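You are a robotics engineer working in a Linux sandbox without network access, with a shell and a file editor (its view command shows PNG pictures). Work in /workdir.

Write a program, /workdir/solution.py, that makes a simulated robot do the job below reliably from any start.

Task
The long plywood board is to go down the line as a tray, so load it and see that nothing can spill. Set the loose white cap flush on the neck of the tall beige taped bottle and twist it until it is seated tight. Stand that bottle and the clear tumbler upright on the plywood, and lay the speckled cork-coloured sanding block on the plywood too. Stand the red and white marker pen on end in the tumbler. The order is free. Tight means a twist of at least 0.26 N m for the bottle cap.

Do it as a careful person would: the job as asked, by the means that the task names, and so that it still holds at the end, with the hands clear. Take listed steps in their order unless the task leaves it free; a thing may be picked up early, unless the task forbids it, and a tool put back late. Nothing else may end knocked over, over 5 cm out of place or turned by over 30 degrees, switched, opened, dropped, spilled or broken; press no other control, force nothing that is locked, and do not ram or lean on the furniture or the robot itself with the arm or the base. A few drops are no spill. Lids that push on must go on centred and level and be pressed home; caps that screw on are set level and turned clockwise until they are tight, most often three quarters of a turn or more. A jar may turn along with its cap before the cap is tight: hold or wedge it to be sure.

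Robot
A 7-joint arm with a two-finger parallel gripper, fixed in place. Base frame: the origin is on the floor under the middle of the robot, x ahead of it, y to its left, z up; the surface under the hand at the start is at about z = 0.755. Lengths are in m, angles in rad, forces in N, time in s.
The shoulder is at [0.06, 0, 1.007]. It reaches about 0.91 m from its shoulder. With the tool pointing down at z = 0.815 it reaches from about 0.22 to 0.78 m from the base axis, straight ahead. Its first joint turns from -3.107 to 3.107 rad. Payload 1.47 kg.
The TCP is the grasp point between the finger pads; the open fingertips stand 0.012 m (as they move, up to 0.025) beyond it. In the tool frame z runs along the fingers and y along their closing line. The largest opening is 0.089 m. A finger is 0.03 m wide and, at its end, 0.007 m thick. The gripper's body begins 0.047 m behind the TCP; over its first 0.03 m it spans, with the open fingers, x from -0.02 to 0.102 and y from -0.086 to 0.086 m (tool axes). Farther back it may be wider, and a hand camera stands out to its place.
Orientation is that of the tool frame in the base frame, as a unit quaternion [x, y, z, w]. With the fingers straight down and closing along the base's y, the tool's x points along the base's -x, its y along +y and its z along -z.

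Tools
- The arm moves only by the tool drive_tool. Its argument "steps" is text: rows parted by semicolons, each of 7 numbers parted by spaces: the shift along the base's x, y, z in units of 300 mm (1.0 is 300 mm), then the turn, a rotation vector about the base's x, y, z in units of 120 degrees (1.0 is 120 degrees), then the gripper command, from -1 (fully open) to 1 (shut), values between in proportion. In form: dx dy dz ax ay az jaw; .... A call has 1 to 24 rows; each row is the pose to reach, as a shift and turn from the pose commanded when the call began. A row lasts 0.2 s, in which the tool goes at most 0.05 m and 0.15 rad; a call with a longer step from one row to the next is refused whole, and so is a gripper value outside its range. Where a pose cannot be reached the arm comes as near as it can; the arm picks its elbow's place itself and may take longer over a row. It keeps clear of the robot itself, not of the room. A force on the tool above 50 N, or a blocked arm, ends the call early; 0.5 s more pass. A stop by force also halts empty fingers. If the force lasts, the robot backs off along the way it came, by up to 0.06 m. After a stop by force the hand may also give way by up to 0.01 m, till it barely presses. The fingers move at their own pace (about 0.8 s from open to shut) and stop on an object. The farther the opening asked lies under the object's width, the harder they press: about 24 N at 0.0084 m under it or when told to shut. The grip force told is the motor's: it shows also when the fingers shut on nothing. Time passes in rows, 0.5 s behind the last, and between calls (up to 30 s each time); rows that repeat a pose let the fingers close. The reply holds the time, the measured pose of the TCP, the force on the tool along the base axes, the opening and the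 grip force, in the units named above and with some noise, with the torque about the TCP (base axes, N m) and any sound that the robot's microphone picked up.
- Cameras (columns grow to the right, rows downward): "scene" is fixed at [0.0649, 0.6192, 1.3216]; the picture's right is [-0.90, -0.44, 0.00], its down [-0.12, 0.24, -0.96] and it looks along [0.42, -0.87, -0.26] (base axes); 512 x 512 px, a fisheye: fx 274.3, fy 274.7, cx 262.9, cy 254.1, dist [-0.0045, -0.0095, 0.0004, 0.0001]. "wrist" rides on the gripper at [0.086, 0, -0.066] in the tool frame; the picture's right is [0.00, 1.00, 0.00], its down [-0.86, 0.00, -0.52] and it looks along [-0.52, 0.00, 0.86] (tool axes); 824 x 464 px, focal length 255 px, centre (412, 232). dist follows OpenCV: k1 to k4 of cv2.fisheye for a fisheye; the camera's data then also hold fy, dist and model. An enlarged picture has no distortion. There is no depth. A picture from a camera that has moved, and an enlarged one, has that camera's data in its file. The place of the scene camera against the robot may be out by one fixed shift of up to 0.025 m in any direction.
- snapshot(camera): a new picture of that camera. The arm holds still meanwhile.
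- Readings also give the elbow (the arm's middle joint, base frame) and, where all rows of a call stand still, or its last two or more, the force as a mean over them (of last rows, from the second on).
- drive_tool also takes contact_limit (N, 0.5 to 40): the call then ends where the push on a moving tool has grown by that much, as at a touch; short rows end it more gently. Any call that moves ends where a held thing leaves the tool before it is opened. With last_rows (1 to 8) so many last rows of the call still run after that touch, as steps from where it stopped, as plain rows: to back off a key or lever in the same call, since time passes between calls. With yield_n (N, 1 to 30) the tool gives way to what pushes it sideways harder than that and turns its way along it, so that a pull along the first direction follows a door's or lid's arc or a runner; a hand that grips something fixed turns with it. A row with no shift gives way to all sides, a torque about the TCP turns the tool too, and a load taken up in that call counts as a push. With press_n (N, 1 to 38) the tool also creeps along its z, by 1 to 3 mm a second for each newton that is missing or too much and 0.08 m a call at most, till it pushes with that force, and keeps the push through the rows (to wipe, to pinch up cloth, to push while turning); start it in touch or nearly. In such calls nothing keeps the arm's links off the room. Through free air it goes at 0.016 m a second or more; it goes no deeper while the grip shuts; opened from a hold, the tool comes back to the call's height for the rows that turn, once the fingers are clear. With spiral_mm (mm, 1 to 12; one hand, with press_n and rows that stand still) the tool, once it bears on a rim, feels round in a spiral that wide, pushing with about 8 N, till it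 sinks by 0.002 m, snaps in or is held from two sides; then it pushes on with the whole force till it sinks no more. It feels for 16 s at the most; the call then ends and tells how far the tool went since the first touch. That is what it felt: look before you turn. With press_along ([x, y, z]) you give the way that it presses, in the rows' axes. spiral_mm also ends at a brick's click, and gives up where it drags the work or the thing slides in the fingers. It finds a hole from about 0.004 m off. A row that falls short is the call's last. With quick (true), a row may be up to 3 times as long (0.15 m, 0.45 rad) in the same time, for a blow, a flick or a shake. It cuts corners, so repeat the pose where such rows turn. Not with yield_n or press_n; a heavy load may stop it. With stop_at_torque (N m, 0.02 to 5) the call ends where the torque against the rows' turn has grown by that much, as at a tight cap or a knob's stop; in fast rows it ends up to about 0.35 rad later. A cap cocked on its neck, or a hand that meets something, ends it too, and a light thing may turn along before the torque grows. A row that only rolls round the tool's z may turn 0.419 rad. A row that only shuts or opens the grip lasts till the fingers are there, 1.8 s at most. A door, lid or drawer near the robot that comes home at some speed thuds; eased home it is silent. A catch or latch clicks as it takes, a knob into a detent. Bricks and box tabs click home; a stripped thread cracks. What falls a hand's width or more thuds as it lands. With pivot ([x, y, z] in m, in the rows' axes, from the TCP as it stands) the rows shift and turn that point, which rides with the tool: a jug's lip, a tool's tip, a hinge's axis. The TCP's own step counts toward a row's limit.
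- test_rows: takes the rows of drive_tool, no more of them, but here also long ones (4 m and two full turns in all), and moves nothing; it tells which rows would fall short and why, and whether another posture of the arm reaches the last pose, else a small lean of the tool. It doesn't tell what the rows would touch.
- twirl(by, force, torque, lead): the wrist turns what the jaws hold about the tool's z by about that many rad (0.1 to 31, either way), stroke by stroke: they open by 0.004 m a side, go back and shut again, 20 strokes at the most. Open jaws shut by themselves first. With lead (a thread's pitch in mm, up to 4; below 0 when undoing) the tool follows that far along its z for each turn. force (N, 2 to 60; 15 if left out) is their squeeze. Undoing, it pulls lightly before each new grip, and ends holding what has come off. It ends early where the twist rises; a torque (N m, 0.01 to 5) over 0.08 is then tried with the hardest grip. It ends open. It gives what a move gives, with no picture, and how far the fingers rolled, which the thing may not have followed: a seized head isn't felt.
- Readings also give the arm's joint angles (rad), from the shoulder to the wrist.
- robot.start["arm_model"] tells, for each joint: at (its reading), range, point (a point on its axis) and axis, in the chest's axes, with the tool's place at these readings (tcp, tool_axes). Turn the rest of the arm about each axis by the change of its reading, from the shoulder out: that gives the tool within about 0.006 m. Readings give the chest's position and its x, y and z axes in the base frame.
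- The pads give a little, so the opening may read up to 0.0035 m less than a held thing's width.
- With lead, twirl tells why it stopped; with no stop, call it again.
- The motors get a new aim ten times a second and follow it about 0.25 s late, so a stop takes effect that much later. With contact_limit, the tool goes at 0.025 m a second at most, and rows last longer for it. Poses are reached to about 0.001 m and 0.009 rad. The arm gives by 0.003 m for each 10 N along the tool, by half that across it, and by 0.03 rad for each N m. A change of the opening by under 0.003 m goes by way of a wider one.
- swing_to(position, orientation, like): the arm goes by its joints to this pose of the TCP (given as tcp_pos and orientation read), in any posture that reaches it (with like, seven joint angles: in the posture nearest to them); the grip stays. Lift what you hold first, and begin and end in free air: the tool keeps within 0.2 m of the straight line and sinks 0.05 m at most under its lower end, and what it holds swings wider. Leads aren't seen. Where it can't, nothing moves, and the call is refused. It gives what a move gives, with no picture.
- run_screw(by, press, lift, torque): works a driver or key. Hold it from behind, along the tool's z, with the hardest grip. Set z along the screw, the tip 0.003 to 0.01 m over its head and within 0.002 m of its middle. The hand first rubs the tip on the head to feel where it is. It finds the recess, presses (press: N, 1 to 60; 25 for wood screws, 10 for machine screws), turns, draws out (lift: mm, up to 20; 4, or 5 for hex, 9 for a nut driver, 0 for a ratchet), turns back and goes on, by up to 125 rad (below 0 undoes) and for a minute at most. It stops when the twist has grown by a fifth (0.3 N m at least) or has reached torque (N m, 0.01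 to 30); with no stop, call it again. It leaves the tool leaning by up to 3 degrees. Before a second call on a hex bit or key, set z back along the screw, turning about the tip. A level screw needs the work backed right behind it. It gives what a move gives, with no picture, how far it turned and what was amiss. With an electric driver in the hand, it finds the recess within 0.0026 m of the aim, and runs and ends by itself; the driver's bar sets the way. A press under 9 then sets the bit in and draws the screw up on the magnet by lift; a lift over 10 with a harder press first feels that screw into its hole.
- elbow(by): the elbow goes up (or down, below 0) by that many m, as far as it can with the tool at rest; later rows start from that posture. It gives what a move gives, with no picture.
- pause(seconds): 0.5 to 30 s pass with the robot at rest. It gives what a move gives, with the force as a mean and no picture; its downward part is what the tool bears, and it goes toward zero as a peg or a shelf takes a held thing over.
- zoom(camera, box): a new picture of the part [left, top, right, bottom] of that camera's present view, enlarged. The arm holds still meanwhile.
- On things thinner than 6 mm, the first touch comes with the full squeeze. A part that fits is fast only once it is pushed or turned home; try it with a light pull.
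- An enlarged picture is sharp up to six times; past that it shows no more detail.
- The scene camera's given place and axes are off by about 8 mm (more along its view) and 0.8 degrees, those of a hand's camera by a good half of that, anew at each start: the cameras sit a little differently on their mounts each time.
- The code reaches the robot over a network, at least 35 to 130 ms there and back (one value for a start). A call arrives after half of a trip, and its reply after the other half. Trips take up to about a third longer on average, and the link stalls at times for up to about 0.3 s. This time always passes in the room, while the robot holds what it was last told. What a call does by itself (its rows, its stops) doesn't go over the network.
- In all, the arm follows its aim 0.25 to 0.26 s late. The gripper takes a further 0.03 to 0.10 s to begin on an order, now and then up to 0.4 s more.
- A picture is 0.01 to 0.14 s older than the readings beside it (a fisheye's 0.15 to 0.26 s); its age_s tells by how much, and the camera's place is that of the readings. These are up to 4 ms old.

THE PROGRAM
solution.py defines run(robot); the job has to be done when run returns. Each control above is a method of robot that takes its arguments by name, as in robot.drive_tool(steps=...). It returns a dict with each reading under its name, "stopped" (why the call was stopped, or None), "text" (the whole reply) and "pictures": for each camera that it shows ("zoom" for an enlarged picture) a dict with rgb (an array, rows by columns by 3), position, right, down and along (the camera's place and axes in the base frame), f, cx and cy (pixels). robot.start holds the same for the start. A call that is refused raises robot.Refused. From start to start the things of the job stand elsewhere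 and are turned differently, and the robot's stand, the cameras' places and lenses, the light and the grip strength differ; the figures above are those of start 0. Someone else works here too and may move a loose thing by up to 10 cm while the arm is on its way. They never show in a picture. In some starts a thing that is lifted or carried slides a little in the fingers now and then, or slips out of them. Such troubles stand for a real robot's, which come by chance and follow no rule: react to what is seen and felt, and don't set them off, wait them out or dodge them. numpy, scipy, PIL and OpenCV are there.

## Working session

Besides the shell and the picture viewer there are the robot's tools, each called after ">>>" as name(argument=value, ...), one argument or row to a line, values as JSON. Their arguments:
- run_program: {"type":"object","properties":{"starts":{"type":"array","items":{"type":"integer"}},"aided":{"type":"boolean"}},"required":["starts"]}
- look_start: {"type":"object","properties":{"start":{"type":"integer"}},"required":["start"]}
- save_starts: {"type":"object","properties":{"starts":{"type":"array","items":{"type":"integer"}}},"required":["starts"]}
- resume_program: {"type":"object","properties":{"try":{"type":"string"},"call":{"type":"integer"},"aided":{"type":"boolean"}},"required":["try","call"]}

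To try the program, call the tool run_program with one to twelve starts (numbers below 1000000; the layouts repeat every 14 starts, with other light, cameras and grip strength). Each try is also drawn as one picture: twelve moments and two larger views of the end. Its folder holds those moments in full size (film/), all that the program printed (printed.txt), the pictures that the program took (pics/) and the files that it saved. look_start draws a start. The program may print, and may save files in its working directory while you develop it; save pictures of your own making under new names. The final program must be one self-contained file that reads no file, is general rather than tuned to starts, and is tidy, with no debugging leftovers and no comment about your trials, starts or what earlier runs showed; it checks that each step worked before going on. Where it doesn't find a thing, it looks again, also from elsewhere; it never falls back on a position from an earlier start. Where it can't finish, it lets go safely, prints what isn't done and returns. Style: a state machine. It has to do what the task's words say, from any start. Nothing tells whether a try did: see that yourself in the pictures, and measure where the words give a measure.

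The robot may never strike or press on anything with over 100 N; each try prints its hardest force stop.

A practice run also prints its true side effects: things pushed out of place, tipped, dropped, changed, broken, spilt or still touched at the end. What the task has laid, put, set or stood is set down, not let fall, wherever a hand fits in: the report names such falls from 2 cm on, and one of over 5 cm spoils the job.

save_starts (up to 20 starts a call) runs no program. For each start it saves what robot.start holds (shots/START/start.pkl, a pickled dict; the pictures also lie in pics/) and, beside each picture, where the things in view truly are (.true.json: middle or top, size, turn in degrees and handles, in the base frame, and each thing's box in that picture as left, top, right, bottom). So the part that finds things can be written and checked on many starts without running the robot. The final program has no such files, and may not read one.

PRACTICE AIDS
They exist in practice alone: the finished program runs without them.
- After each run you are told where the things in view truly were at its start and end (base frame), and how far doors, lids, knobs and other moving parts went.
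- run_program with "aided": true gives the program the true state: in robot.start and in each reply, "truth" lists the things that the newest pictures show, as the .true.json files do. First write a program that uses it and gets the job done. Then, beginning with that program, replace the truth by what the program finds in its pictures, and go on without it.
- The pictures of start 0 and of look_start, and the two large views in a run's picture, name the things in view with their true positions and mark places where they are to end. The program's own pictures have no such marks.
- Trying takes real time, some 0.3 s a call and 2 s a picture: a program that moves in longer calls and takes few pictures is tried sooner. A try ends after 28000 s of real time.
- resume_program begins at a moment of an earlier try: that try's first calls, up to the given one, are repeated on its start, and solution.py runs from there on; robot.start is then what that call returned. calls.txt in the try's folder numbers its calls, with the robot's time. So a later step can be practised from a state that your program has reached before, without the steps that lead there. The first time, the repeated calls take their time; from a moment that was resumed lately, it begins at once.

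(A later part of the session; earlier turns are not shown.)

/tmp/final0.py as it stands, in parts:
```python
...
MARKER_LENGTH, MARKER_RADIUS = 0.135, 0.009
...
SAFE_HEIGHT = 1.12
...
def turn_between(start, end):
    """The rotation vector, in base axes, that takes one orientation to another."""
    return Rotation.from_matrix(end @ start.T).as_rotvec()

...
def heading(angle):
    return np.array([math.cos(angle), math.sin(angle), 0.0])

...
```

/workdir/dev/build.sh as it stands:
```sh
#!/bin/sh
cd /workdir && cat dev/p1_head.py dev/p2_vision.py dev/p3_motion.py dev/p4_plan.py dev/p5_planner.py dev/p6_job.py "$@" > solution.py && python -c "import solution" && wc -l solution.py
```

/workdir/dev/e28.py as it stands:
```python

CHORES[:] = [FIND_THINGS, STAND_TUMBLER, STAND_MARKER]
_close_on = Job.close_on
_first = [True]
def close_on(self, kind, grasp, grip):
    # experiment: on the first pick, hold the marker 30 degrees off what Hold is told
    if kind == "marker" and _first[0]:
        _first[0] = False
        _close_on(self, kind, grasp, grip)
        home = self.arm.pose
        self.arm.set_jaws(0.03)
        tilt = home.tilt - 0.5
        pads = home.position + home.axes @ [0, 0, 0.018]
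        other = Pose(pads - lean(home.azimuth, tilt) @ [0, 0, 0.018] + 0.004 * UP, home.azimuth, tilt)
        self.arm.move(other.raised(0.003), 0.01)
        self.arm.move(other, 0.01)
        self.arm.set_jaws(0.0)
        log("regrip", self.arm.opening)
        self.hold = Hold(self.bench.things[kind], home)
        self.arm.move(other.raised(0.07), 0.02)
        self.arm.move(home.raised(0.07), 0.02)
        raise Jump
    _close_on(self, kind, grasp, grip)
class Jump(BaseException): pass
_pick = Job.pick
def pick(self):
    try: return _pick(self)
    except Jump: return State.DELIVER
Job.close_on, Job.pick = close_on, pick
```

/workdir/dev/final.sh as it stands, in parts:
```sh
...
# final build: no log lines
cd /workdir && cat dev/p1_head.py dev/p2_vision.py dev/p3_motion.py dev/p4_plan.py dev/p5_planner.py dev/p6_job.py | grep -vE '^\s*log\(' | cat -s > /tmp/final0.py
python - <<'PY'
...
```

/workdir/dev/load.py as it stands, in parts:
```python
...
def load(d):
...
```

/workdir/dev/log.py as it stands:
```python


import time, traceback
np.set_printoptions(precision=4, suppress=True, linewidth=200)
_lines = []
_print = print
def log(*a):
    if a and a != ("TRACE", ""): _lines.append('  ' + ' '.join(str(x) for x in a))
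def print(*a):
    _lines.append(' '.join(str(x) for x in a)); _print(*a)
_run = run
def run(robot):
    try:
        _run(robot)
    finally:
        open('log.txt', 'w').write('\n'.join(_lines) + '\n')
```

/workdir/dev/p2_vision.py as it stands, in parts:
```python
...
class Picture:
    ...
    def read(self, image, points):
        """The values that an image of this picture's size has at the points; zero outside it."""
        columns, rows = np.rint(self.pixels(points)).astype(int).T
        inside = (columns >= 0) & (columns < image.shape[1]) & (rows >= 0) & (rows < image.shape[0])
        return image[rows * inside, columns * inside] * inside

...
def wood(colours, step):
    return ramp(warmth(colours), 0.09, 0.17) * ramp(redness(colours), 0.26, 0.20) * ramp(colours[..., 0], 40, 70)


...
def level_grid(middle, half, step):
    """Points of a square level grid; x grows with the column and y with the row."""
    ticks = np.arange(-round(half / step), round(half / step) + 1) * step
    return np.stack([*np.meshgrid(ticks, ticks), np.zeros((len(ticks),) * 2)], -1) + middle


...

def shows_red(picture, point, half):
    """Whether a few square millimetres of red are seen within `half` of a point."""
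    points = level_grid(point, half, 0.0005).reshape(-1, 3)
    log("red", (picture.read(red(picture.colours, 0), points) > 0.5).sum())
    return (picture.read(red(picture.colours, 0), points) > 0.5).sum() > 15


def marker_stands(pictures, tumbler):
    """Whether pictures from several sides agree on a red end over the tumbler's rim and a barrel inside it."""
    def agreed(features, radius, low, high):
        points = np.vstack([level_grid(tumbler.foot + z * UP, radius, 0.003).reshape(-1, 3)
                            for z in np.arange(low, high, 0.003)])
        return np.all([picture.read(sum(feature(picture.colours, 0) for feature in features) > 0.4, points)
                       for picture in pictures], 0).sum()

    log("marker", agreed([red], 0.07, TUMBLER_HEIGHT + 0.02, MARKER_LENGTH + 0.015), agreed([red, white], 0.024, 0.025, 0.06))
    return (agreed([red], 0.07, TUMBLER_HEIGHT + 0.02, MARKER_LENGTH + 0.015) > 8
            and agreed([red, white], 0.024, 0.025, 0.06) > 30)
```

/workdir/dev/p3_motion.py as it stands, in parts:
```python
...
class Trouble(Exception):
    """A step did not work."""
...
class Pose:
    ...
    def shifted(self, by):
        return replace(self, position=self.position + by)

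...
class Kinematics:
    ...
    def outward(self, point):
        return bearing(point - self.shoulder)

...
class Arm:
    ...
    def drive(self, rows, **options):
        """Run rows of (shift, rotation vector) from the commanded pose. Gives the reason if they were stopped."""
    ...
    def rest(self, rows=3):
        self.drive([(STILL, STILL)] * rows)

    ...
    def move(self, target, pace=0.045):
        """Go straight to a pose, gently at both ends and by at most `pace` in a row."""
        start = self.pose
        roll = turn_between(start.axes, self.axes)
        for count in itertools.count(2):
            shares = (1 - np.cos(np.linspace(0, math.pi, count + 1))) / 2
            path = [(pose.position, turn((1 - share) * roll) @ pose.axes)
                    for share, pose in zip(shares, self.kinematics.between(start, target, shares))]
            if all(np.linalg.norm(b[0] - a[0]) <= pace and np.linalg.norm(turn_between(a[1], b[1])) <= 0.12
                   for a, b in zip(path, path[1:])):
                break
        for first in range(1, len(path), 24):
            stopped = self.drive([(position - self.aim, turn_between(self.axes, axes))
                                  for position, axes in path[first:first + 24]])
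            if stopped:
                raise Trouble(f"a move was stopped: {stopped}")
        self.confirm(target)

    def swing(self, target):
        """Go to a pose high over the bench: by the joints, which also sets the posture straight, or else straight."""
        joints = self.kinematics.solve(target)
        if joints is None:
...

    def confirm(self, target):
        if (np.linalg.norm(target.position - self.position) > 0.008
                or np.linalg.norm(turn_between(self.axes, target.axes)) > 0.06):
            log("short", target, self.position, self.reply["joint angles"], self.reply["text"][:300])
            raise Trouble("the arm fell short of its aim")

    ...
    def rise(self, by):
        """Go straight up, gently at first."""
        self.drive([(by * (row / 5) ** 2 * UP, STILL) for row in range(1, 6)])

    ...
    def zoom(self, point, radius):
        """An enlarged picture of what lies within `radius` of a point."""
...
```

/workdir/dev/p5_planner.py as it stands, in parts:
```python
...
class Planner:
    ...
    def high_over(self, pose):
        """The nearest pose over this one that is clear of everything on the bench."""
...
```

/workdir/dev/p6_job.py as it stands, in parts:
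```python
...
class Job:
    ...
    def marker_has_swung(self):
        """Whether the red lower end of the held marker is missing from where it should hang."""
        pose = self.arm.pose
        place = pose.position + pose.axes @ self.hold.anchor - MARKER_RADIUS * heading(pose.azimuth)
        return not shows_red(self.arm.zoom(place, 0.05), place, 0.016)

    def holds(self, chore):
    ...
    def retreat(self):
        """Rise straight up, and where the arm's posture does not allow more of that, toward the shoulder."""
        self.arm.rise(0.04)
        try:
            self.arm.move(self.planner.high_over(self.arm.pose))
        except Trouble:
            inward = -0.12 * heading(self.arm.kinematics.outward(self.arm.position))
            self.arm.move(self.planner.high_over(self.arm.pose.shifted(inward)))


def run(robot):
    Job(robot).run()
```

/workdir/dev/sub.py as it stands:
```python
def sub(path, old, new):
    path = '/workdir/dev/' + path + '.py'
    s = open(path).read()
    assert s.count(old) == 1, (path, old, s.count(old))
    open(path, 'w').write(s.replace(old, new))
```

View /tmp/m.png

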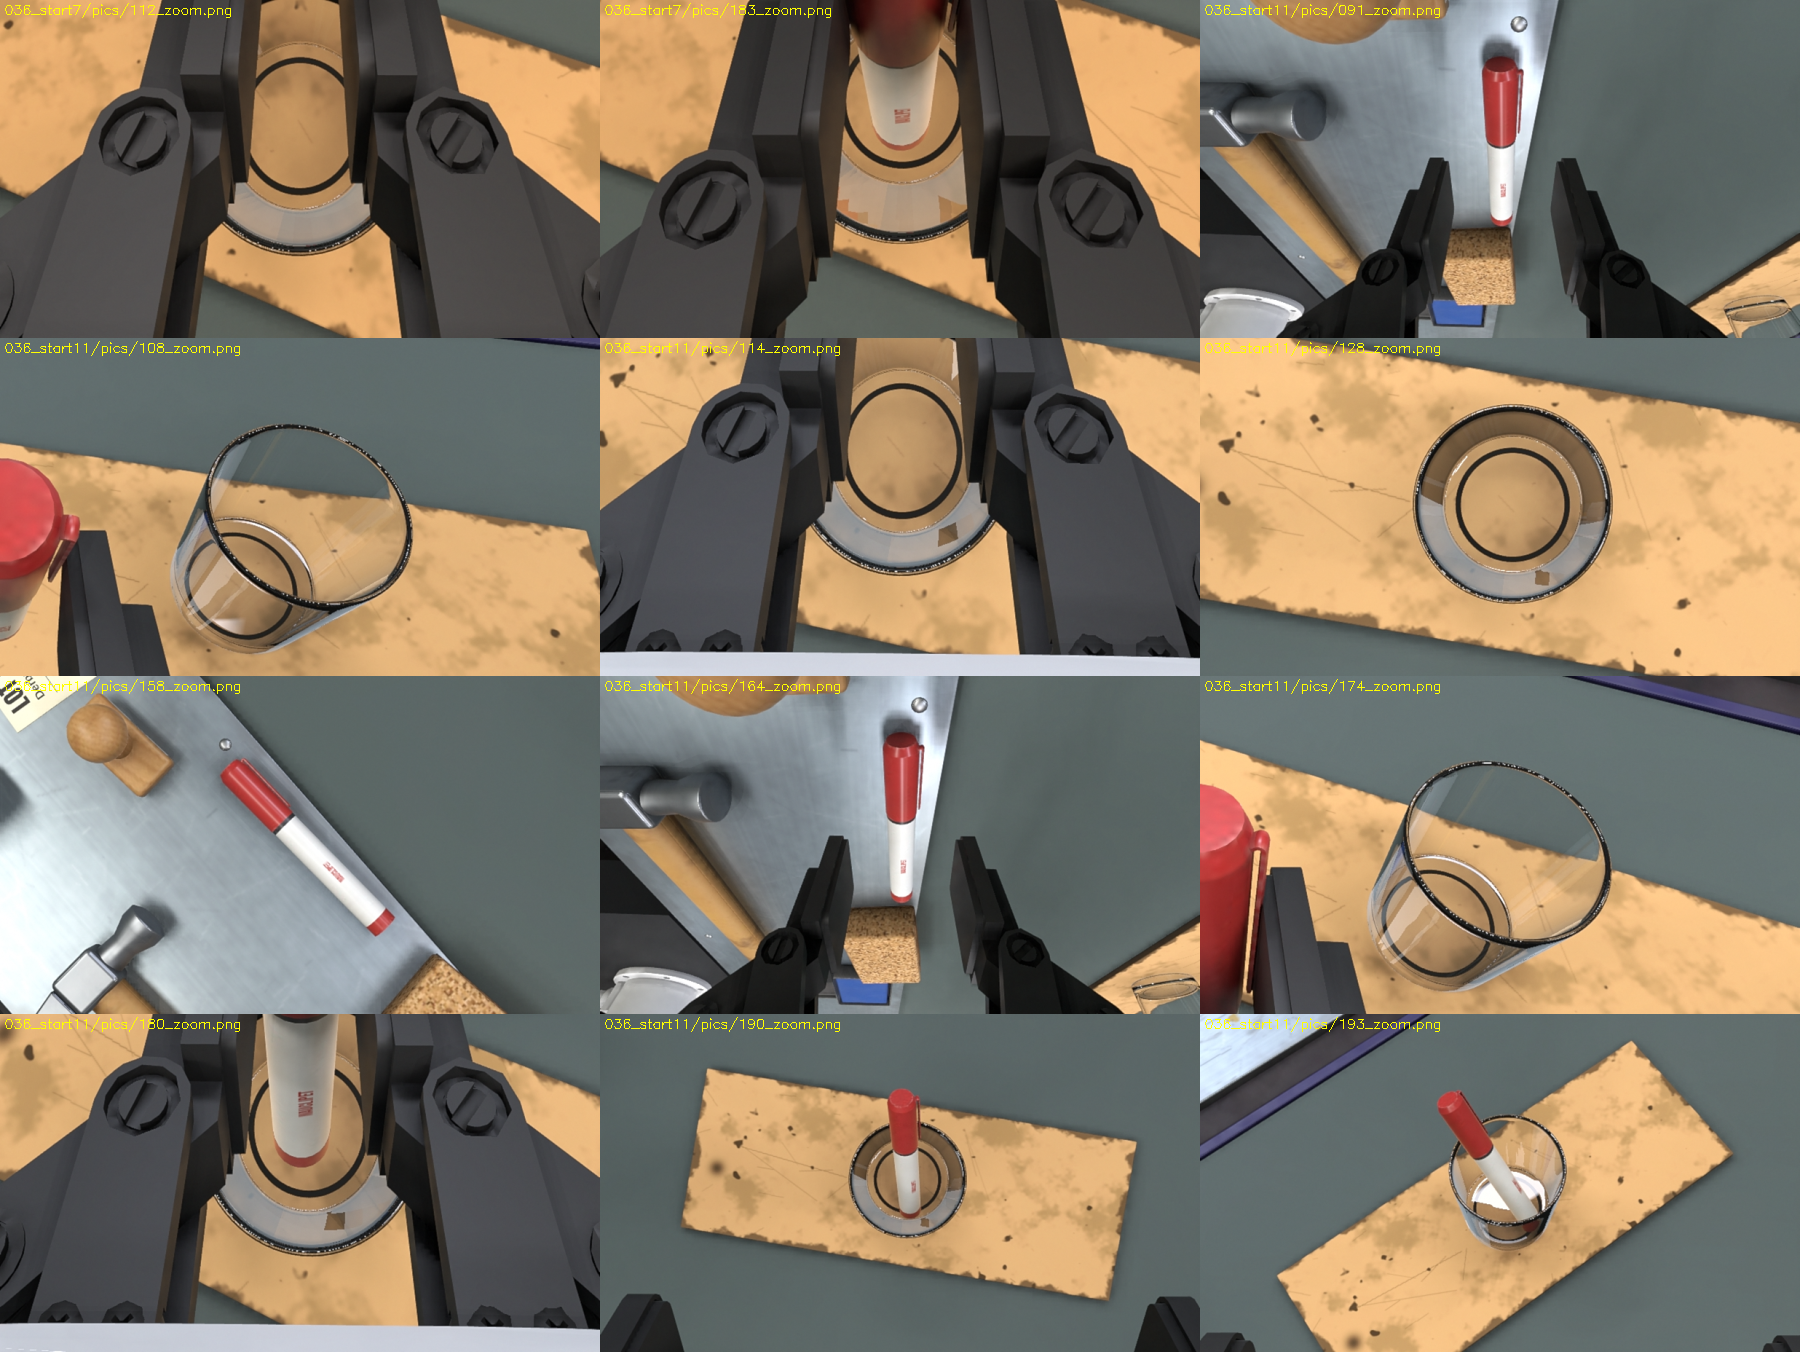

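```bash
cd /workdir && cat > /tmp/ed.py <<'E'
import sys,re; sys.path.insert(0,'dev')
from sub import sub
s=open('dev/p2_vision.py').read()
a=s.index('def shows_red'); b=s.index('def marker_stands')
open('dev/p2_vision.py','w').write(s[:a]+s[b:])
sub('p6_job','''        """Whether the red lower end of the held marker is missing from where it should hang."""
        pose = self.arm.pose
        place = pose.position + pose.axes @ self.hold.anchor - MARKER_RADIUS * heading(pose.azimuth)
        return not shows_red(self.arm.zoom(place, 0.05), place, 0.016)
''','''        """Whether the board shows through where the held marker's lower end should hide it."""
        pose = self.arm.pose
        place = pose.position + pose.axes @ self.hold.anchor + 0.006 * heading(pose.azimuth)
        picture = self.arm.zoom(place, 0.05)
        log("wood", picture.read(wood(picture.colours, 0), level_grid(place, 0.004, 0.001).reshape(-1, 3)).mean())
        return picture.read(wood(picture.colours, 0), level_grid(place, 0.004, 0.001).reshape(-1, 3)).mean() > 0.5
''')
E
python /tmp/ed.py; grep -n "joints allow" -B14 -A3 runs/036_start10/log.txt | cut -c1-250 | tail -22; sed -n '/^19[89]\|^20[0-4]/p' runs/036_start7/calls.txt
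```

```text
14-  spot board [0.6831 0.2071 0.753 ] yaw 90 score 0.97 off 1.0 0.012
15-  spot tumbler [0.6842 0.2059 0.753 ] yaw 0 score 0.93 off 0.2 0.012
16-  spot marker [0.5195 0.5467 0.755 ] yaw 102 score 0.88 off 3.4 0.012
17-  spot marker [0.5197 0.5454 0.755 ] yaw 102 score 0.81 off 1.3 0.012
18-  grasp marker [-125.  -20.] 0.0168 27.6 [0.721, 0.833, 0.031, 1.414, 0.401, 0.756, 1.827]
19-  short Pose(position=array([0.5313, 0.4913, 0.7881]), azimuth=-1.3640232948262936, tilt=-0.8455573343385693) [0.5356 0.4944 0.8065] [0.351, 0.817, 0.396, 1.578, 0.808, 0.611, 1.306] clock: 124.9
20-tcp_pos: [0.5356, 0.4944, 0.8065]
21-orientation: [0.719, -0.58, -0.293, -0.247]
22-ft_force: [0.6, 2.3, 19.5]
23-ft_torque: [-2.34, -0.32, 0.04]
24-gripper_width: 0.0309
25-grip_force: 0.1
26-joint angles: [0.351, 0.817, 0.396, 1.578, 0.808, 0.611, 1.306]
27-elbow: [0.2847, 0.1041, 1.1701]
28:joints allow a t
29-PICK: the arm fell short of its aim
30-  spot tumbler [0.6844 0.2058 0.753 ] yaw 0 score 0.94 off 0.2 0.012
31-  spot marker [0.52   0.5465 0.755 ] yaw 102 score 0.88 off 1.2 0.012
198 353.3 s drive_tool
199 354.9 s drive_tool
200 356.2 s drive_tool
201 361.8 s drive_tool
202 367.0 s drive_tool
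203 368.2 s drive_tool
204 369.2 s drive_tool
```

```bash
cd /workdir && cat > /tmp/ed.py <<'E'
import sys,re; sys.path.insert(0,'dev')
from sub import sub
sub('p3_motion','''        for first in range(1, len(path), 24):
            stopped = self.drive([(position - self.aim, turn_between(self.axes, axes))
                                  for position, axes in path[first:first + 24]])
            if stopped:
                raise Trouble(f"a move was stopped: {stopped}")
        self.confirm(target)
''','''        for first in range(1, len(path), 24):
            stretch = path[first:first + 24]
            stopped = self.drive([(position - self.aim, turn_between(self.axes, axes)) for position, axes in stretch])
            if stopped:
                raise Trouble(f"a move was stopped: {stopped}")
            if not self.is_at(*stretch[-1]):
                log("lagging", self.position - stretch[-1][0])
                self.rest()
        self.confirm(target)
''')
sub('p3_motion','''    def confirm(self, target):
        if (np.linalg.norm(target.position - self.position) > 0.008
                or np.linalg.norm(turn_between(self.axes, target.axes)) > 0.06):
''','''    def is_at(self, position, axes):
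        return np.linalg.norm(position - self.position) < 0.008 and np.linalg.norm(turn_between(self.axes, axes)) < 0.06

    def confirm(self, target):
        if not self.is_at(target.position, target.axes):
''')
sub('p6_job','''        self.arm.rise(0.04)
        try:
            self.arm.move(self.planner.high_over(self.arm.pose))
        except Trouble:
            inward = -0.12 * heading(self.arm.kinematics.outward(self.arm.position))
            self.arm.move(self.planner.high_over(self.arm.pose.shifted(inward)))
''','''        self.arm.rise(0.04)
        for inward in (0.0, 0.12):
            pose = self.arm.pose.shifted(-inward * heading(self.arm.kinematics.outward(self.arm.position)))
            with contextlib.suppress(Trouble):
                self.arm.move(self.planner.high_over(pose))
                return
        if self.arm.position[2] < SAFE_HEIGHT - 0.06:
            raise Trouble("the arm cannot rise clear of the bench")
''')
E
python /tmp/ed.py; dev/build.sh dev/log.py dev/e28.py
```

```text
1606 solution.py
```

>>> run_program(
  starts=[5,7,11,1,3],
)

```text
start 5: the program ran to its end; ended at 279 s after 157 calls; force stops 0; side effects: none; picture: runs/037_start5/film.png
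truly, at the start (base frame, m): taped bottle middle [0.274, -0.277, 0.881], turned -68.0 degrees; sanding block middle [0.355, 0.21, 0.77], turned 98.0 degrees; long plywood offcut middle [0.754, -0.039, 0.75], turned -171.0 degrees; tumbler middle [0.359, -0.073, 0.801], turned -167.0 degrees; marker pen middle [0.37, 0.37, 0.764], turned 102.0 degrees
truly, at the end (base frame, m): taped bottle middle [0.274, -0.277, 0.881], turned -68.0 degrees; sanding block middle [0.355, 0.21, 0.77], turned 98.0 degrees; long plywood offcut middle [0.754, -0.039, 0.75], turned -171.0 degrees; tumbler middle [0.744, -0.042, 0.799], turned -157.0 degrees; marker pen middle [0.755, -0.042, 0.825], turned -1.0 degrees; left-foot lasted shoe middle [0.711, 0.35, 0.79], turned 178.0 degrees
truly, parts that move: pliers handle turns from 0 (shut) to 30 (open) degrees: 0 at the start, 0 to 0 on the way, 0 at the end
DELIVER: a move was stopped: stopped in row 12: the held thing left the tool; the commanded pose is now the measured one
DELIVER: a move was stopped: stopped in row 20: the held thing left the tool; the commanded pose is now the measured one

start 7: the program ran to its end; ended at 283 s after 164 calls; force stops 0; side effects: none; picture: runs/037_start7/film.png
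truly, at the start (base frame, m): taped bottle middle [0.309, -0.316, 0.881], turned -2.0 degrees; sanding block middle [0.355, 0.146, 0.77], turned 98.0 degrees; long plywood offcut middle [0.765, 0.061, 0.75], turned -13.0 degrees; tumbler middle [0.244, -0.119, 0.801], turned -6.0 degrees; marker pen middle [0.379, 0.299, 0.764], turned -126.0 degrees
truly, at the end (base frame, m): taped bottle middle [0.309, -0.316, 0.881], turned -2.0 degrees; sanding block middle [0.355, 0.146, 0.77], turned 98.0 degrees; long plywood offcut middle [0.765, 0.061, 0.75], turned -13.0 degrees; tumbler middle [0.765, 0.06, 0.799], turned 170.0 degrees; marker pen middle [0.777, 0.042, 0.831], turned -36.0 degrees; left-foot lasted shoe middle [0.711, 0.35, 0.79], turned 178.0 degrees
truly, parts that move: pliers handle turns from 0 (shut) to 30 (open) degrees: 0 at the start, 0 to 0 on the way, 0 at the end
DELIVER: the marker has swung in the fingers

start 11: the program ran to its end; ended at 286 s after 164 calls; force stops 0; side effects: none; picture: runs/037_start11/film.png
truly, at the start (base frame, m): taped bottle middle [0.374, -0.237, 0.881], turned 138.0 degrees; sanding block middle [0.387, 0.221, 0.77], turned -82.0 degrees; long plywood offcut middle [0.746, 0.097, 0.75], turned 179.0 degrees; tumbler middle [0.228, -0.069, 0.801], turned 5.0 degrees; marker pen middle [0.397, 0.377, 0.764], turned 94.0 degrees
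truly, at the end (base frame, m): taped bottle middle [0.374, -0.237, 0.881], turned 138.0 degrees; sanding block middle [0.387, 0.221, 0.77], turned -82.0 degrees; long plywood offcut middle [0.746, 0.097, 0.75], turned 179.0 degrees; tumbler middle [0.75, 0.098, 0.799], turned 174.0 degrees; marker pen middle [0.763, 0.099, 0.825], turned 12.0 degrees; left-foot lasted shoe middle [0.711, 0.45, 0.79], turned 178.0 degrees
truly, parts that move: pliers handle turns from 0 (shut) to 30 (open) degrees: 0 at the start, 0 to 0 on the way, 0 at the end
DELIVER: the marker has swung in the fingers

start 1: the program ran to its end; ended at 196 s after 118 calls; force stops 0; side effects: none; picture: runs/037_start1/film.png
truly, at the start (base frame, m): taped bottle middle [0.525, 0.03, 0.881], turned -51.0 degrees; sanding block middle [0.219, 0.495, 0.77], turned 143.0 degrees; long plywood offcut middle [0.431, 0.529, 0.75], turned -128.0 degrees; tumbler middle [0.407, 0.244, 0.801], turned 130.0 degrees; marker pen middle [0.117, 0.619, 0.764], turned 147.0 degrees
truly, at the end (base frame, m): taped bottle middle [0.525, 0.03, 0.881], turned -51.0 degrees; sanding block middle [0.219, 0.495, 0.77], turned 143.0 degrees; long plywood offcut middle [0.431, 0.529, 0.75], turned -128.0 degrees; tumbler middle [0.43, 0.529, 0.799], turned 153.0 degrees; marker pen middle [0.439, 0.537, 0.825], turned 52.0 degrees; ink pad middle [0.301, 0.371, 0.763], turned 135.0 degrees; shoe hammer middle [0.096, 0.463, 0.767], turned 139.0 degrees
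truly, parts that move: pliers handle turns from 0 (shut) to 30 (open) degrees: 0 at the start, 0 to 0 on the way, 0 at the end
PICK: the arm fell short of its aim

start 3: the program ran to its end; ended at 272 s after 160 calls; force stops 0; side effects: none; picture: runs/037_start3/film.png
truly, at the start (base frame, m): taped bottle middle [0.374, -0.358, 0.881], turned 32.0 degrees; sanding block middle [0.48, 0.138, 0.77], turned 89.0 degrees; long plywood offcut middle [0.832, 0.008, 0.75], turned -165.0 degrees; tumbler middle [0.427, -0.158, 0.801], turned -48.0 degrees; marker pen middle [0.47, 0.311, 0.764], turned 102.0 degrees
truly, at the end (base frame, m): taped bottle middle [0.374, -0.358, 0.881], turned 32.0 degrees; sanding block middle [0.48, 0.138, 0.77], turned 89.0 degrees; long plywood offcut middle [0.832, 0.008, 0.75], turned -165.0 degrees; tumbler middle [0.83, 0.009, 0.799], turned 30.0 degrees; marker pen middle [0.842, 0.011, 0.825], turned -177.0 degrees; left-foot lasted shoe middle [0.811, 0.35, 0.79], turned 178.0 degrees
truly, parts that move: pliers handle turns from 0 (shut) to 30 (open) degrees: 0 at the start, 0 to 0 on the way, 0 at the end
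DELIVER: the marker has swung in the fingers
```

```bash
cd /workdir && grep -E "^  (wood|lagging)" runs/037_start*/log.txt | tr '\n' ';' | sed 's#runs/037_##g;s#/log.txt##g'; dev/build.sh dev/log.py
```

```text
start1:  lagging [ 0.0005 -0.0029 -0.0016];start1:  wood 0.026890997;start11:  wood 1.0;start11:  wood 0.13985911;start3:  wood 1.0;start3:  wood 0.044765674;start5:  wood 0.0;start7:  wood 1.0;start7:  lagging [-0.0005 -0.0009 -0.1201];start7:  lagging [ 0.0366  0.036  -0.052 ];start7:  wood 0.20783874;1577 solution.py
```

>>> run_program(
  starts=[88,89,90,91,92,93,94,95,96,97],
)

```text
start 88: the program ran to its end; ended at 451 s after 279 calls; force stops 0; side effects: none; picture: runs/038_start88/film.png
truly, at the start (base frame, m): taped bottle middle [0.526, 0.106, 0.881], turned -14.0 degrees; sanding block middle [0.201, 0.443, 0.77], turned 143.0 degrees; long plywood offcut middle [0.351, 0.547, 0.75], turned -139.0 degrees; tumbler middle [0.388, 0.203, 0.801], turned -126.0 degrees; marker pen middle [0.098, 0.566, 0.764], turned 147.0 degrees; ink pad middle [0.282, 0.319, 0.763], turned 135.0 degrees
truly, at the end (base frame, m): taped bottle middle [0.432, 0.454, 0.879], turned -39.0 degrees; sanding block middle [0.277, 0.63, 0.768], turned 117.0 degrees; long plywood offcut middle [0.351, 0.547, 0.75], turned -139.0 degrees; tumbler middle [0.359, 0.537, 0.799], turned -96.0 degrees; marker pen middle [0.368, 0.546, 0.825], turned 53.0 degrees; bottle cap middle [0.432, 0.454, 1.002], turned -157.0 degrees; ink pad middle [0.282, 0.319, 0.763], turned 135.0 degrees
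truly, parts that move: pliers handle turns from 0 (shut) to 30 (open) degrees: 0 at the start, 0 to 0 on the way, 0 at the end
The cap took a twist of 0.41 N m.

start 89: the program ran to its end; ended at 569 s after 331 calls; force stops 0; side effects: none; picture: runs/038_start89/film.png
truly, at the start (base frame, m): taped bottle middle [0.274, -0.277, 0.881], turned -68.0 degrees; sanding block middle [0.355, 0.21, 0.77], turned 98.0 degrees; long plywood offcut middle [0.754, -0.039, 0.75], turned -171.0 degrees; tumbler middle [0.359, -0.073, 0.801], turned -167.0 degrees; marker pen middle [0.37, 0.37, 0.764], turned 102.0 degrees
truly, at the end (base frame, m): taped bottle middle [0.771, -0.146, 0.879], turned -83.0 degrees; sanding block middle [0.738, 0.07, 0.768], turned 6.0 degrees; long plywood offcut middle [0.754, -0.039, 0.75], turned -171.0 degrees; tumbler middle [0.744, -0.041, 0.799], turned -158.0 degrees; marker pen middle [0.757, -0.045, 0.826], turned -7.0 degrees; bottle cap middle [0.771, -0.146, 1.002], turned 157.0 degrees
truly, parts that move: pliers handle turns from 0 (shut) to 30 (open) degrees: 0 at the start, 0 to 0 on the way, 0 at the end
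The cap took a twist of 0.36 N m.

start 90: the program ran to its end; ended at 782 s after 447 calls; force stops 0; side effects: none; picture: runs/038_start90/film.png
truly, at the start (base frame, m): taped bottle middle [0.499, 0.023, 0.881], turned -126.0 degrees; sanding block middle [0.174, 0.47, 0.77], turned 143.0 degrees; long plywood offcut middle [0.622, 0.556, 0.75], turned -148.0 degrees; tumbler middle [0.379, 0.072, 0.801], turned -149.0 degrees; marker pen middle [0.071, 0.593, 0.764], turned 147.0 degrees; bottle cap middle [0.418, 0.148, 0.763], turned 135.0 degrees
truly, at the end (base frame, m): taped bottle middle [0.68, 0.465, 0.879], turned -161.0 degrees; sanding block middle [0.562, 0.65, 0.768], turned 29.0 degrees; long plywood offcut middle [0.622, 0.556, 0.75], turned -148.0 degrees; tumbler middle [0.619, 0.557, 0.799], turned -25.0 degrees; marker pen middle [0.626, 0.567, 0.825], turned -135.0 degrees; bottle cap middle [0.68, 0.465, 1.002], turned -165.0 degrees
truly, parts that move: pliers handle turns from 0 (shut) to 30 (open) degrees: 0 at the start, 0 to 0 on the way, 0 at the end
DELIVER: a move was stopped: stopped in row 13: the held thing left the tool; the commanded pose is now the measured one
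DELIVER: a move was stopped: stopped in row 11: the held thing left the tool; the commanded pose is now the measured one
DELIVER: a move was stopped: stopped in row 19: the held thing left the tool; the commanded pose is now the measured one
DELIVER: a move was stopped: stopped in row 24: the held thing left the tool; the commanded pose is now the measured one
DELIVER: a move was stopped: stopped in row 2: the held thing left the tool; the commanded pose is now the measured one
The cap took a twist of 0.38 N m.

start 91: the program ran to its end; ended at 544 s after 327 calls; force stops 0; side effects: none; picture: runs/038_start91/film.png
truly, at the start (base frame, m): taped bottle middle [0.309, -0.316, 0.881], turned -2.0 degrees; sanding block middle [0.355, 0.146, 0.77], turned 98.0 degrees; long plywood offcut middle [0.765, 0.061, 0.75], turned -13.0 degrees; tumbler middle [0.244, -0.119, 0.801], turned -6.0 degrees; marker pen middle [0.379, 0.299, 0.764], turned -126.0 degrees
truly, at the end (base frame, m): taped bottle middle [0.744, -0.046, 0.879], turned -22.0 degrees; sanding block middle [0.789, 0.169, 0.768], turned 170.0 degrees; long plywood offcut middle [0.765, 0.061, 0.75], turned -13.0 degrees; tumbler middle [0.762, 0.062, 0.799], turned 169.0 degrees; marker pen middle [0.773, 0.068, 0.825], turned -171.0 degrees; bottle cap middle [0.744, -0.046, 1.002], turned 127.0 degrees
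truly, parts that move: pliers handle turns from 0 (shut) to 30 (open) degrees: 0 at the start, 0 to 0 on the way, 0 at the end
The cap took a twist of 0.40 N m.

start 92: the program ran to its end; ended at 617 s after 365 calls; force stops 0; side effects: none; picture: runs/038_start92/film.png
truly, at the start (base frame, m): taped bottle middle [0.521, 0.145, 0.881], turned -129.0 degrees; sanding block middle [0.171, 0.472, 0.77], turned 143.0 degrees; long plywood offcut middle [0.474, 0.714, 0.75], turned 71.0 degrees; tumbler middle [0.293, 0.18, 0.801], turned -20.0 degrees; marker pen middle [0.069, 0.596, 0.764], turned 147.0 degrees; bottle cap middle [0.415, 0.151, 0.763], turned 135.0 degrees
truly, at the end (base frame, m): taped bottle middle [0.578, 0.678, 0.879], turned -164.0 degrees; sanding block middle [0.37, 0.751, 0.768], turned 67.0 degrees; long plywood offcut middle [0.474, 0.714, 0.75], turned 71.0 degrees; tumbler middle [0.473, 0.716, 0.799], turned 92.0 degrees; marker pen middle [0.48, 0.725, 0.825], turned 59.0 degrees; bottle cap middle [0.578, 0.678, 1.001], turned -180.0 degrees
truly, parts that move: pliers handle turns from 0 (shut) to 30 (open) degrees: 0 at the start, 0 to 0 on the way, 0 at the end
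DELIVER: a move was stopped: stopped in row 3: the held thing left the tool; the commanded pose is now the measured one
DELIVER: the bottle slipped out of the fingers
The cap took a twist of 0.38 N m.

start 93: the program ran to its end; ended at 442 s after 280 calls; force stops 0; side effects: none; picture: runs/038_start93/film.png
truly, at the start (base frame, m): taped bottle middle [0.516, 0.112, 0.881], turned -45.0 degrees; sanding block middle [0.235, 0.479, 0.77], turned 143.0 degrees; long plywood offcut middle [0.493, 0.552, 0.75], turned -115.0 degrees; tumbler middle [0.368, 0.203, 0.801], turned 1.0 degrees; marker pen middle [0.132, 0.603, 0.764], turned 147.0 degrees
truly, at the end (base frame, m): taped bottle middle [0.592, 0.507, 0.879], turned -52.0 degrees; sanding block middle [0.394, 0.599, 0.768], turned 61.0 degrees; long plywood offcut middle [0.493, 0.552, 0.75], turned -115.0 degrees; tumbler middle [0.488, 0.542, 0.799], turned 20.0 degrees; marker pen middle [0.497, 0.549, 0.824], turned 46.0 degrees; bottle cap middle [0.592, 0.507, 1.002], turned -140.0 degrees; ink pad middle [0.316, 0.356, 0.763], turned 135.0 degrees
truly, parts that move: pliers handle turns from 0 (shut) to 30 (open) degrees: 0 at the start, 0 to 0 on the way, 0 at the end
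The cap took a twist of 0.35 N m.

start 94: the program ran to its end; ended at 523 s after 317 calls; force stops 0; side effects: none; picture: runs/038_start94/film.png
truly, at the start (base frame, m): taped bottle middle [0.411, -0.268, 0.881], turned -68.0 degrees; sanding block middle [0.523, 0.392, 0.77], turned -101.0 degrees; long plywood offcut middle [0.683, 0.208, 0.75], turned -180.0 degrees; tumbler middle [0.533, 0.089, 0.801], turned -91.0 degrees; marker pen middle [0.52, 0.549, 0.764], turned 102.0 degrees; shoe hammer middle [0.395, 0.453, 0.767], turned 94.0 degrees
truly, at the end (base frame, m): taped bottle middle [0.683, 0.1, 0.879], turned -76.0 degrees; sanding block middle [0.682, 0.317, 0.768], turned -176.0 degrees; long plywood offcut middle [0.683, 0.208, 0.75], turned -180.0 degrees; tumbler middle [0.682, 0.209, 0.799], turned -83.0 degrees; marker pen middle [0.699, 0.214, 0.828], turned -162.0 degrees; bottle cap middle [0.683, 0.1, 1.001], turned 137.0 degrees; ink pad middle [0.475, 0.244, 0.763], turned 90.0 degrees
truly, parts that move: pliers handle turns from 0 (shut) to 30 (open) degrees: 0 at the start, 0 to 0 on the way, 0 at the end
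PICK: the marker has been moved
The cap took a twist of 0.42 N m.

start 95: the program ran to its end; ended at 736 s after 411 calls; force stops 0; side effects: none; picture: runs/038_start95/film.png
truly, at the start (base frame, m): taped bottle middle [0.374, -0.237, 0.881], turned 138.0 degrees; sanding block middle [0.387, 0.221, 0.77], turned -82.0 degrees; long plywood offcut middle [0.746, 0.097, 0.75], turned 179.0 degrees; tumbler middle [0.228, -0.069, 0.801], turned 5.0 degrees; marker pen middle [0.397, 0.377, 0.764], turned 94.0 degrees; bottle cap middle [0.3, -0.174, 0.763], turned 90.0 degrees; pliers handle middle [0.365, -0.401, 0.76], turned to 0.0 degrees (shut 0.0, open 30.0); lasting pliers middle [0.385, -0.413, 0.76], turned 153.0 degrees
truly, at the end (base frame, m): taped bottle middle [0.746, -0.012, 0.879], turned 106.0 degrees; sanding block middle [0.748, 0.208, 0.768], turned 174.0 degrees; long plywood offcut middle [0.746, 0.097, 0.75], turned 179.0 degrees; tumbler middle [0.746, 0.097, 0.799], turned 169.0 degrees; marker pen middle [0.758, 0.099, 0.824], turned 15.0 degrees; bottle cap middle [0.746, -0.012, 1.002], turned 164.0 degrees
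truly, parts that move: pliers handle turns from 0 (shut) to 30 (open) degrees: 0 at the start, 0 to 0 on the way, 0 at the end
DELIVER: a move was stopped: stopped in row 9: the held thing left the tool; the commanded pose is now the measured one
DELIVER: the marker has swung in the fingers
DELIVER: a move was stopped: stopped in row 16: the held thing left the tool; the commanded pose is now the measured one
The cap took a twist of 0.36 N m.

start 96: the program ran to its end; ended at 695 s after 440 calls; force stops 1, the hardest at 50 N; side effects: water cup tipped; picture: runs/038_start96/film.png
truly, at the start (base frame, m): taped bottle middle [0.324, -0.368, 0.881], turned -29.0 degrees; sanding block middle [0.355, 0.183, 0.77], turned 98.0 degrees; long plywood offcut middle [0.741, 0.022, 0.75], turned 163.0 degrees; tumbler middle [0.223, -0.128, 0.801], turned -169.0 degrees; marker pen middle [0.37, 0.343, 0.764], turned 102.0 degrees; ink pad middle [0.325, 0.038, 0.763], turned 90.0 degrees; bottle cap middle [0.3, -0.217, 0.763], turned 90.0 degrees
truly, at the end (base frame, m): taped bottle middle [0.71, -0.081, 0.879], turned -34.0 degrees; sanding block middle [0.774, 0.128, 0.768], turned 168.0 degrees; long plywood offcut middle [0.744, 0.023, 0.75], turned 164.0 degrees; tumbler middle [0.735, -0.01, 0.79], turned -15.0 degrees; marker pen middle [0.37, 0.343, 0.764], turned 102.0 degrees; bottle cap middle [0.71, -0.081, 1.002], turned 171.0 degrees
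truly, parts that move: pliers handle turns from 0 (shut) to 30 (open) degrees: 0 at the start, 0 to 0 on the way, 0 at the end
PICK: the tumbler is no longer in sight
DELIVER: a move was stopped: stopped in row 4: the held thing left the tool; the commanded pose is now the measured one
PICK: the arm fell short of its aim
PICK: the arm fell short of its aim
PICK: the arm fell short of its aim
PICK: a move was stopped: stopped in row 9: the force on the tool passed its limit at 50 N (the readings are from after the stop); the commanded pose is now the measured one
PICK: the arm fell short of its aim
PICK: the arm fell short of its aim
The cap took a twist of 0.36 N m.
Not done: stand the tumbler on the board.
Not done: stand the marker in the tumbler.

start 97: the program ran to its end; ended at 513 s after 324 calls; force stops 0; side effects: none; picture: runs/038_start97/film.png
truly, at the start (base frame, m): taped bottle middle [0.468, 0.064, 0.881], turned -50.0 degrees; sanding block middle [0.189, 0.455, 0.77], turned 143.0 degrees; long plywood offcut middle [0.593, 0.469, 0.75], turned 54.0 degrees; tumbler middle [0.424, 0.24, 0.801], turned -23.0 degrees; marker pen middle [0.086, 0.578, 0.764], turned 147.0 degrees; ink pad middle [0.27, 0.331, 0.763], turned 135.0 degrees
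truly, at the end (base frame, m): taped bottle middle [0.682, 0.403, 0.879], turned -78.0 degrees; sanding block middle [0.502, 0.532, 0.768], turned 50.0 degrees; long plywood offcut middle [0.593, 0.469, 0.75], turned 54.0 degrees; tumbler middle [0.591, 0.468, 0.799], turned -16.0 degrees; marker pen middle [0.602, 0.473, 0.825], turned 34.0 degrees; bottle cap middle [0.682, 0.403, 1.002], turned -165.0 degrees
truly, parts that move: pliers handle turns from 0 (shut) to 30 (open) degrees: 0 at the start, 0 to 0 on the way, 0 at the end
The cap took a twist of 0.37 N m.
```

```bash
cd /workdir && grep -vE "^(tcp_pos|orientation|ft_|gripper_w|grip_f|joint an|elbow|joints allow|out of reach)" runs/038_start96/log.txt | cut -c1-230 | head -60; grep -h -E "^  wood" runs/038_start*/log.txt | tr '\n' ' '
```

```text
  spot board [0.7409 0.0223 0.753 ] yaw 73 score 0.98 off 0.7 0.012
  spot block [0.3547 0.1834 0.755 ] yaw 98 score 0.98 off 3.0 0.012
  spot block [0.3554 0.1806 0.755 ] yaw 98 score 0.94 off 2.9 0.012
  grasp block [-114.   15.] 0.0619 27.9 [0.606, 0.066, 0.058, 2.562, -0.372, 0.679, 2.402]
  route [([0.354, 0.187, 0.808], -2.0), ([0.77, 0.128, 0.808], -0.4), ([0.77, 0.128, 0.806], -0.4)]
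   [0.119, 0.892, 0.126, 1.26, -0.29, 0.77, 0.592]
  spot board [0.7418 0.0232 0.753 ] yaw 73 score 0.99 off 1.3 0.012
  route [([0.77, 0.128, 0.806], -0.4)]
   [0.119, 0.892, 0.126, 1.26, -0.29, 0.768, 0.592]
  put down True -0.2 [ 0.3 -0.6  0.1] 0.0619
  spot block [0.7653 0.1295 0.753 ] yaw 164 score 0.81 off 7.5 0.012
  spot board [0.741  0.0228 0.753 ] yaw 73 score 0.98 off 0.9 0.012
  spot board [0.7409 0.0225 0.753 ] yaw 73 score 0.99 off 0.3 0.012
  spot bottle [ 0.3235 -0.3686  0.755 ] yaw 0 score 0.87 off 1.4 0.012
  swing refused [-0.6714 -1.5482 -0.0003  2.6276 -0.0001  1.5195 -0.0004] [-0.937, -0.63, -0.005, 2.361, -0.005, 0.871, 0.007]
  spot tumbler [ 0.2227 -0.128   0.755 ] yaw 0 score 0.84 off 1.4 0.012
  spot tumbler [ 0.2376 -0.1257  0.755 ] yaw 0 score 0.06 off 15.1 0.012
  spot tumbler [ 0.261  -0.1529  0.755 ] yaw 0 score 0.35 off 45.7 0.12
  spot tumbler [ 0.2612 -0.1522  0.755 ] yaw 0 score 0.37 off 0.6 0.012
PICK: the tumbler is no longer in sight
  spot board [0.7409 0.022  0.753 ] yaw 73 score 0.99 off 0.4 0.012
  spot bottle [ 0.3237 -0.3685  0.755 ] yaw 0 score 0.87 off 0.2 0.012
  swing refused [-0.6674 -1.5444 -0.0003  2.6279 -0.0001  1.5153 -0.0004] [-0.942, -0.627, -0.005, 2.36, -0.005, 0.866, 0.002]
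  spot tumbler [ 0.2325 -0.1107  0.755 ] yaw 0 score 0.19 off 19.9 0.012
  spot tumbler [ 0.3046 -0.1499  0.755 ] yaw 0 score 0.82 off 84.8 0.12
  spot tumbler [ 0.3051 -0.1503  0.755 ] yaw 0 score 0.91 off 0.6 0.012
  swing refused [-0.5509 -1.2582 -0.0002  2.6134 -0.      1.2436 -0.0004] [-0.442, -1.541, -0.026, 2.62, -0.14, 1.536, 0.19]
  spot tumbler [ 0.3049 -0.1503  0.755 ] yaw 0 score 0.92 off 0.2 0.012
  spot tumbler [ 0.3046 -0.1521  0.755 ] yaw 0 score 0.90 off 1.8 0.012
  spot tumbler [ 0.3036 -0.1514  0.755 ] yaw 0 score 0.82 off 1.2 0.012
  grasp tumbler [-115.   25.] 0.078 27.3 [-0.38, -0.168, 0.059, 2.646, -0.408, 0.977, 2.512]
  route [([0.306, -0.152, 0.858], -2.0), ([0.739, 0.022, 0.858], 0.0), ([0.739, 0.022, 0.856], 0.0)]
  stop: stopped in row 4: the held thing left the tool; the commanded pose is now the measured one
DELIVER: a move was stopped: stopped in row 4: the held thing left the tool; the commanded pose is now the measured one
  spot board [0.7446 0.0224 0.753 ] yaw 74 score 0.97 off 3.8 0.012
  spot bottle [ 0.3235 -0.3684  0.755 ] yaw 0 score 0.86 off 0.2 0.012
  spot tumbler [ 0.7014 -0.0224  0.753 ] yaw 0 score 0.19 off 27.0 0.012
  spot tumbler [0.7762 0.1151 0.753 ] yaw 0 score 0.39 off 152.8 0.12
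  spot tumbler [0.7762 0.1152 0.753 ] yaw 0 score 0.38 off 0.1 0.012
  spot tumbler [ 0.6838 -0.0228  0.753 ] yaw 0 score 0.22 off 18.5 0.012
  spot tumbler [0.754  0.1222 0.753 ] yaw 0 score 0.24 off 146.1 0.12
  spot tumbler [0.7543 0.1244 0.753 ] yaw 0 score 0.25 off 2.2 0.012
  spot tumbler [ 0.3225 -0.3661  0.755 ] yaw 0 score 0.65 off 8.1 0.012
  lagging [ 0.001  -0.0036  0.0137]
  short Pose(position=array([ 0.3225, -0.3661,  0.8826]), azimuth=np.float64(1.4513296386358254), tilt=np.float64(0.8726646259971648)) [ 0.3234 -0.3697  0.8963] [-1.164, 0.639, -0.016, 1.454, 0.407, 1.831, -2.702] clock: 243.9
mean force: [-0.78, -2.9, 29.73]
PICK: the arm fell short of its aim
  spot board [0.7442 0.0221 0.753 ] yaw 74 score 0.96 off 0.5 0.012
  spot bottle [ 0.3238 -0.3681  0.755 ] yaw 0 score 0.86 off 0.3 0.012
  spot tumbler [ 0.3246 -0.3683  0.755 ] yaw 0 score 0.67 off 3.1 0.012
  lagging [-0.0001 -0.0059  0.0135]
  short Pose(position=array([ 0.3246, -0.3683,  0.8826]), azimuth=np.float64(0.45219817569589016), tilt=np.float64(0.8726646259971648)) [ 0.3243 -0.3743  0.8961] [-1.239, 0.197, -0.091, 2.171, 0.958, 1.222, -2.351] clock: 270.3
mean force: [-2.38, -0.77, 25.32]
PICK: the arm fell short of its aim
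  spot board [0.7444 0.0224 0.753 ] yaw 74 score 0.97 off 0.3 0.012
  spot bottle [ 0.3234 -0.3686  0.755 ] yaw 0 score 0.87 off 0.6 0.012
  spot tumbler [ 0.3238 -0.3679  0.755 ] yaw 0 score 0.66 off 0.9 0.012
  lagging [-0.0013 -0.0053  0.0138]
  short Pose(position=array([ 0.3238, -0.3679,  0.8826]), azimuth=np.float64(0.8512423684791552), tilt=np.float64(0.8726646259971648)) [ 0.3226 -0.3732  0.8964] [-1.237, 0.384, -0.075, 1.883, 0.726, 1.492, -2.48] clock: 297.8
mean force: [-3.0, -2.03, 31.28]
  wood 0.1387422   wood 0.15691397   wood 0.0024178224   wood 0.02260144   wood 0.2423086   wood 0.20362997   wood 0.037793   wood 1.0   wood 0.0   wood 0.2247386 
```

View /workdir/runs/038_start96/film.png

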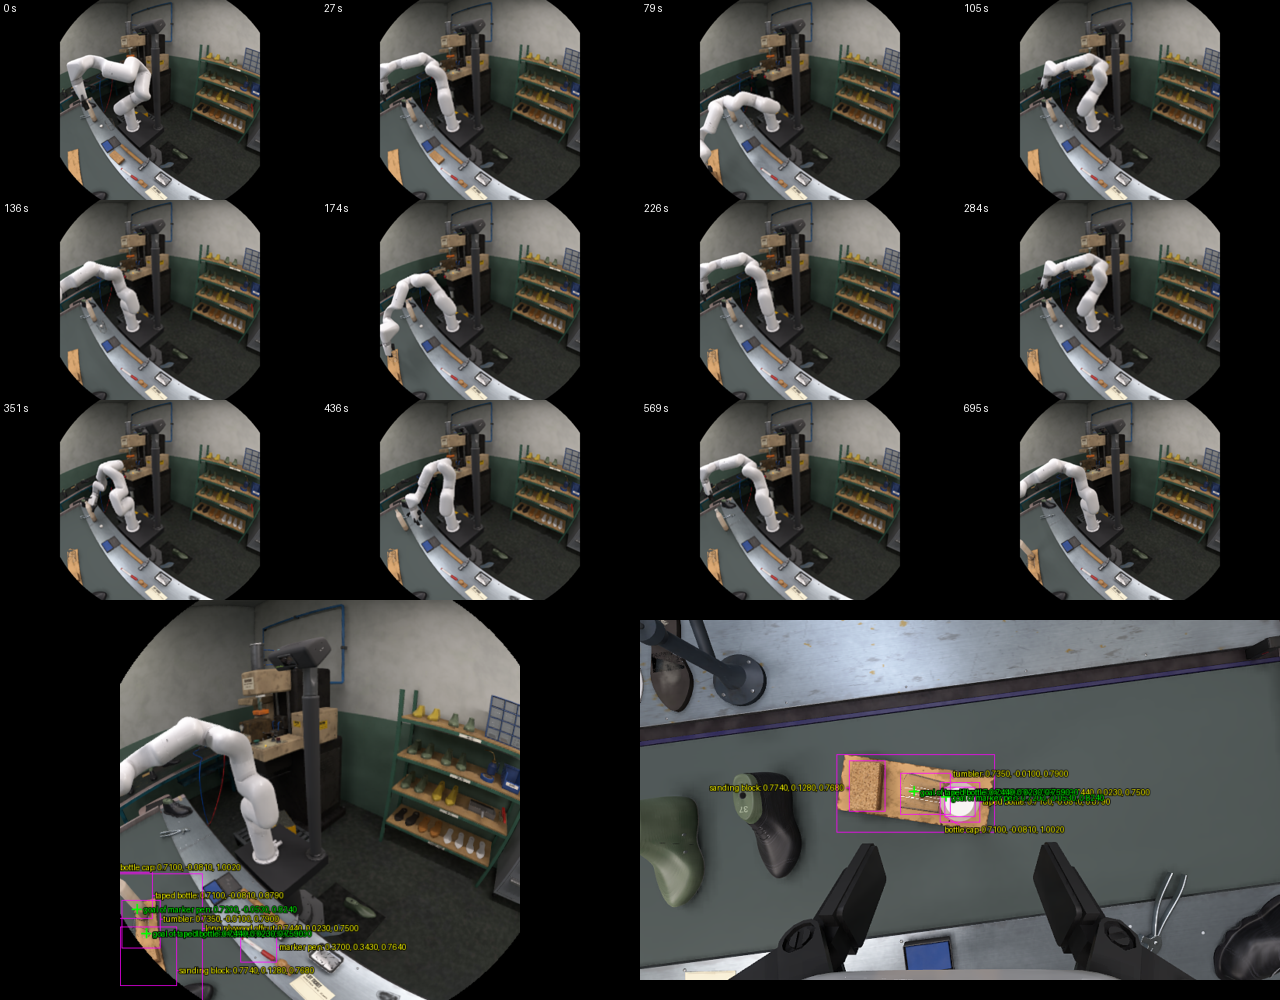

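```bash
cd /workdir && sed -n '88,112p' runs/038_start96/calls.txt | cut -c1-100 | tr '\n' ';'; echo; python - <<'E'
import json,glob
for f in sorted(glob.glob('/workdir/runs/038_start96/pics/1[0-4]*.json')):
    d=json.load(open(f)); print(f[-15:-5], [round(x,3) for x in d['position']], d.get('clock',''), end=' | ')
E
```

```text
88 146.0 s pause;89 146.1 s zoom;90 147.1 s pause;91 147.2 s zoom;92 148.2 s drive_tool;93 149.3 s pause;94 149.3 s zoom;95 155.5 s swing_to;96 156.6 s drive_tool;97 159.1 s drive_tool;98 160.1 s pause;99 160.2 s zoom;100 163.4 s drive_tool;101 164.4 s pause;102 164.4 s zoom;103 166.1 s drive_tool;104 167.2 s drive_tool;105 172.6 s drive_tool;106 173.8 s drive_tool;107 175.3 s drive_tool;108 176.9 s drive_tool;109 179.1 s drive_tool;110 180.8 s drive_tool;111 182.2 s swing_to;112 183.2 s pause;
s/102_zoom [0.324, -0.369, 1.226]  | s/107_zoom [0.222, -0.129, 1.226]  | s/109_zoom [0.222, -0.129, 1.226]  | s/111_zoom [0.222, -0.129, 1.226]  | s/115_zoom [0.306, -0.151, 1.225]  | s/121_zoom [0.263, -0.178, 0.978]  | s/125_zoom [0.263, -0.18, 0.929]  | s/138_zoom [0.741, 0.021, 1.226]  | s/141_zoom [0.324, -0.37, 1.226]  | s/144_zoom [0.681, -0.006, 1.225]  | s/146_zoom [0.681, -0.006, 1.225]  | s/149_zoom [0.681, -0.006, 1.225]  | 
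```

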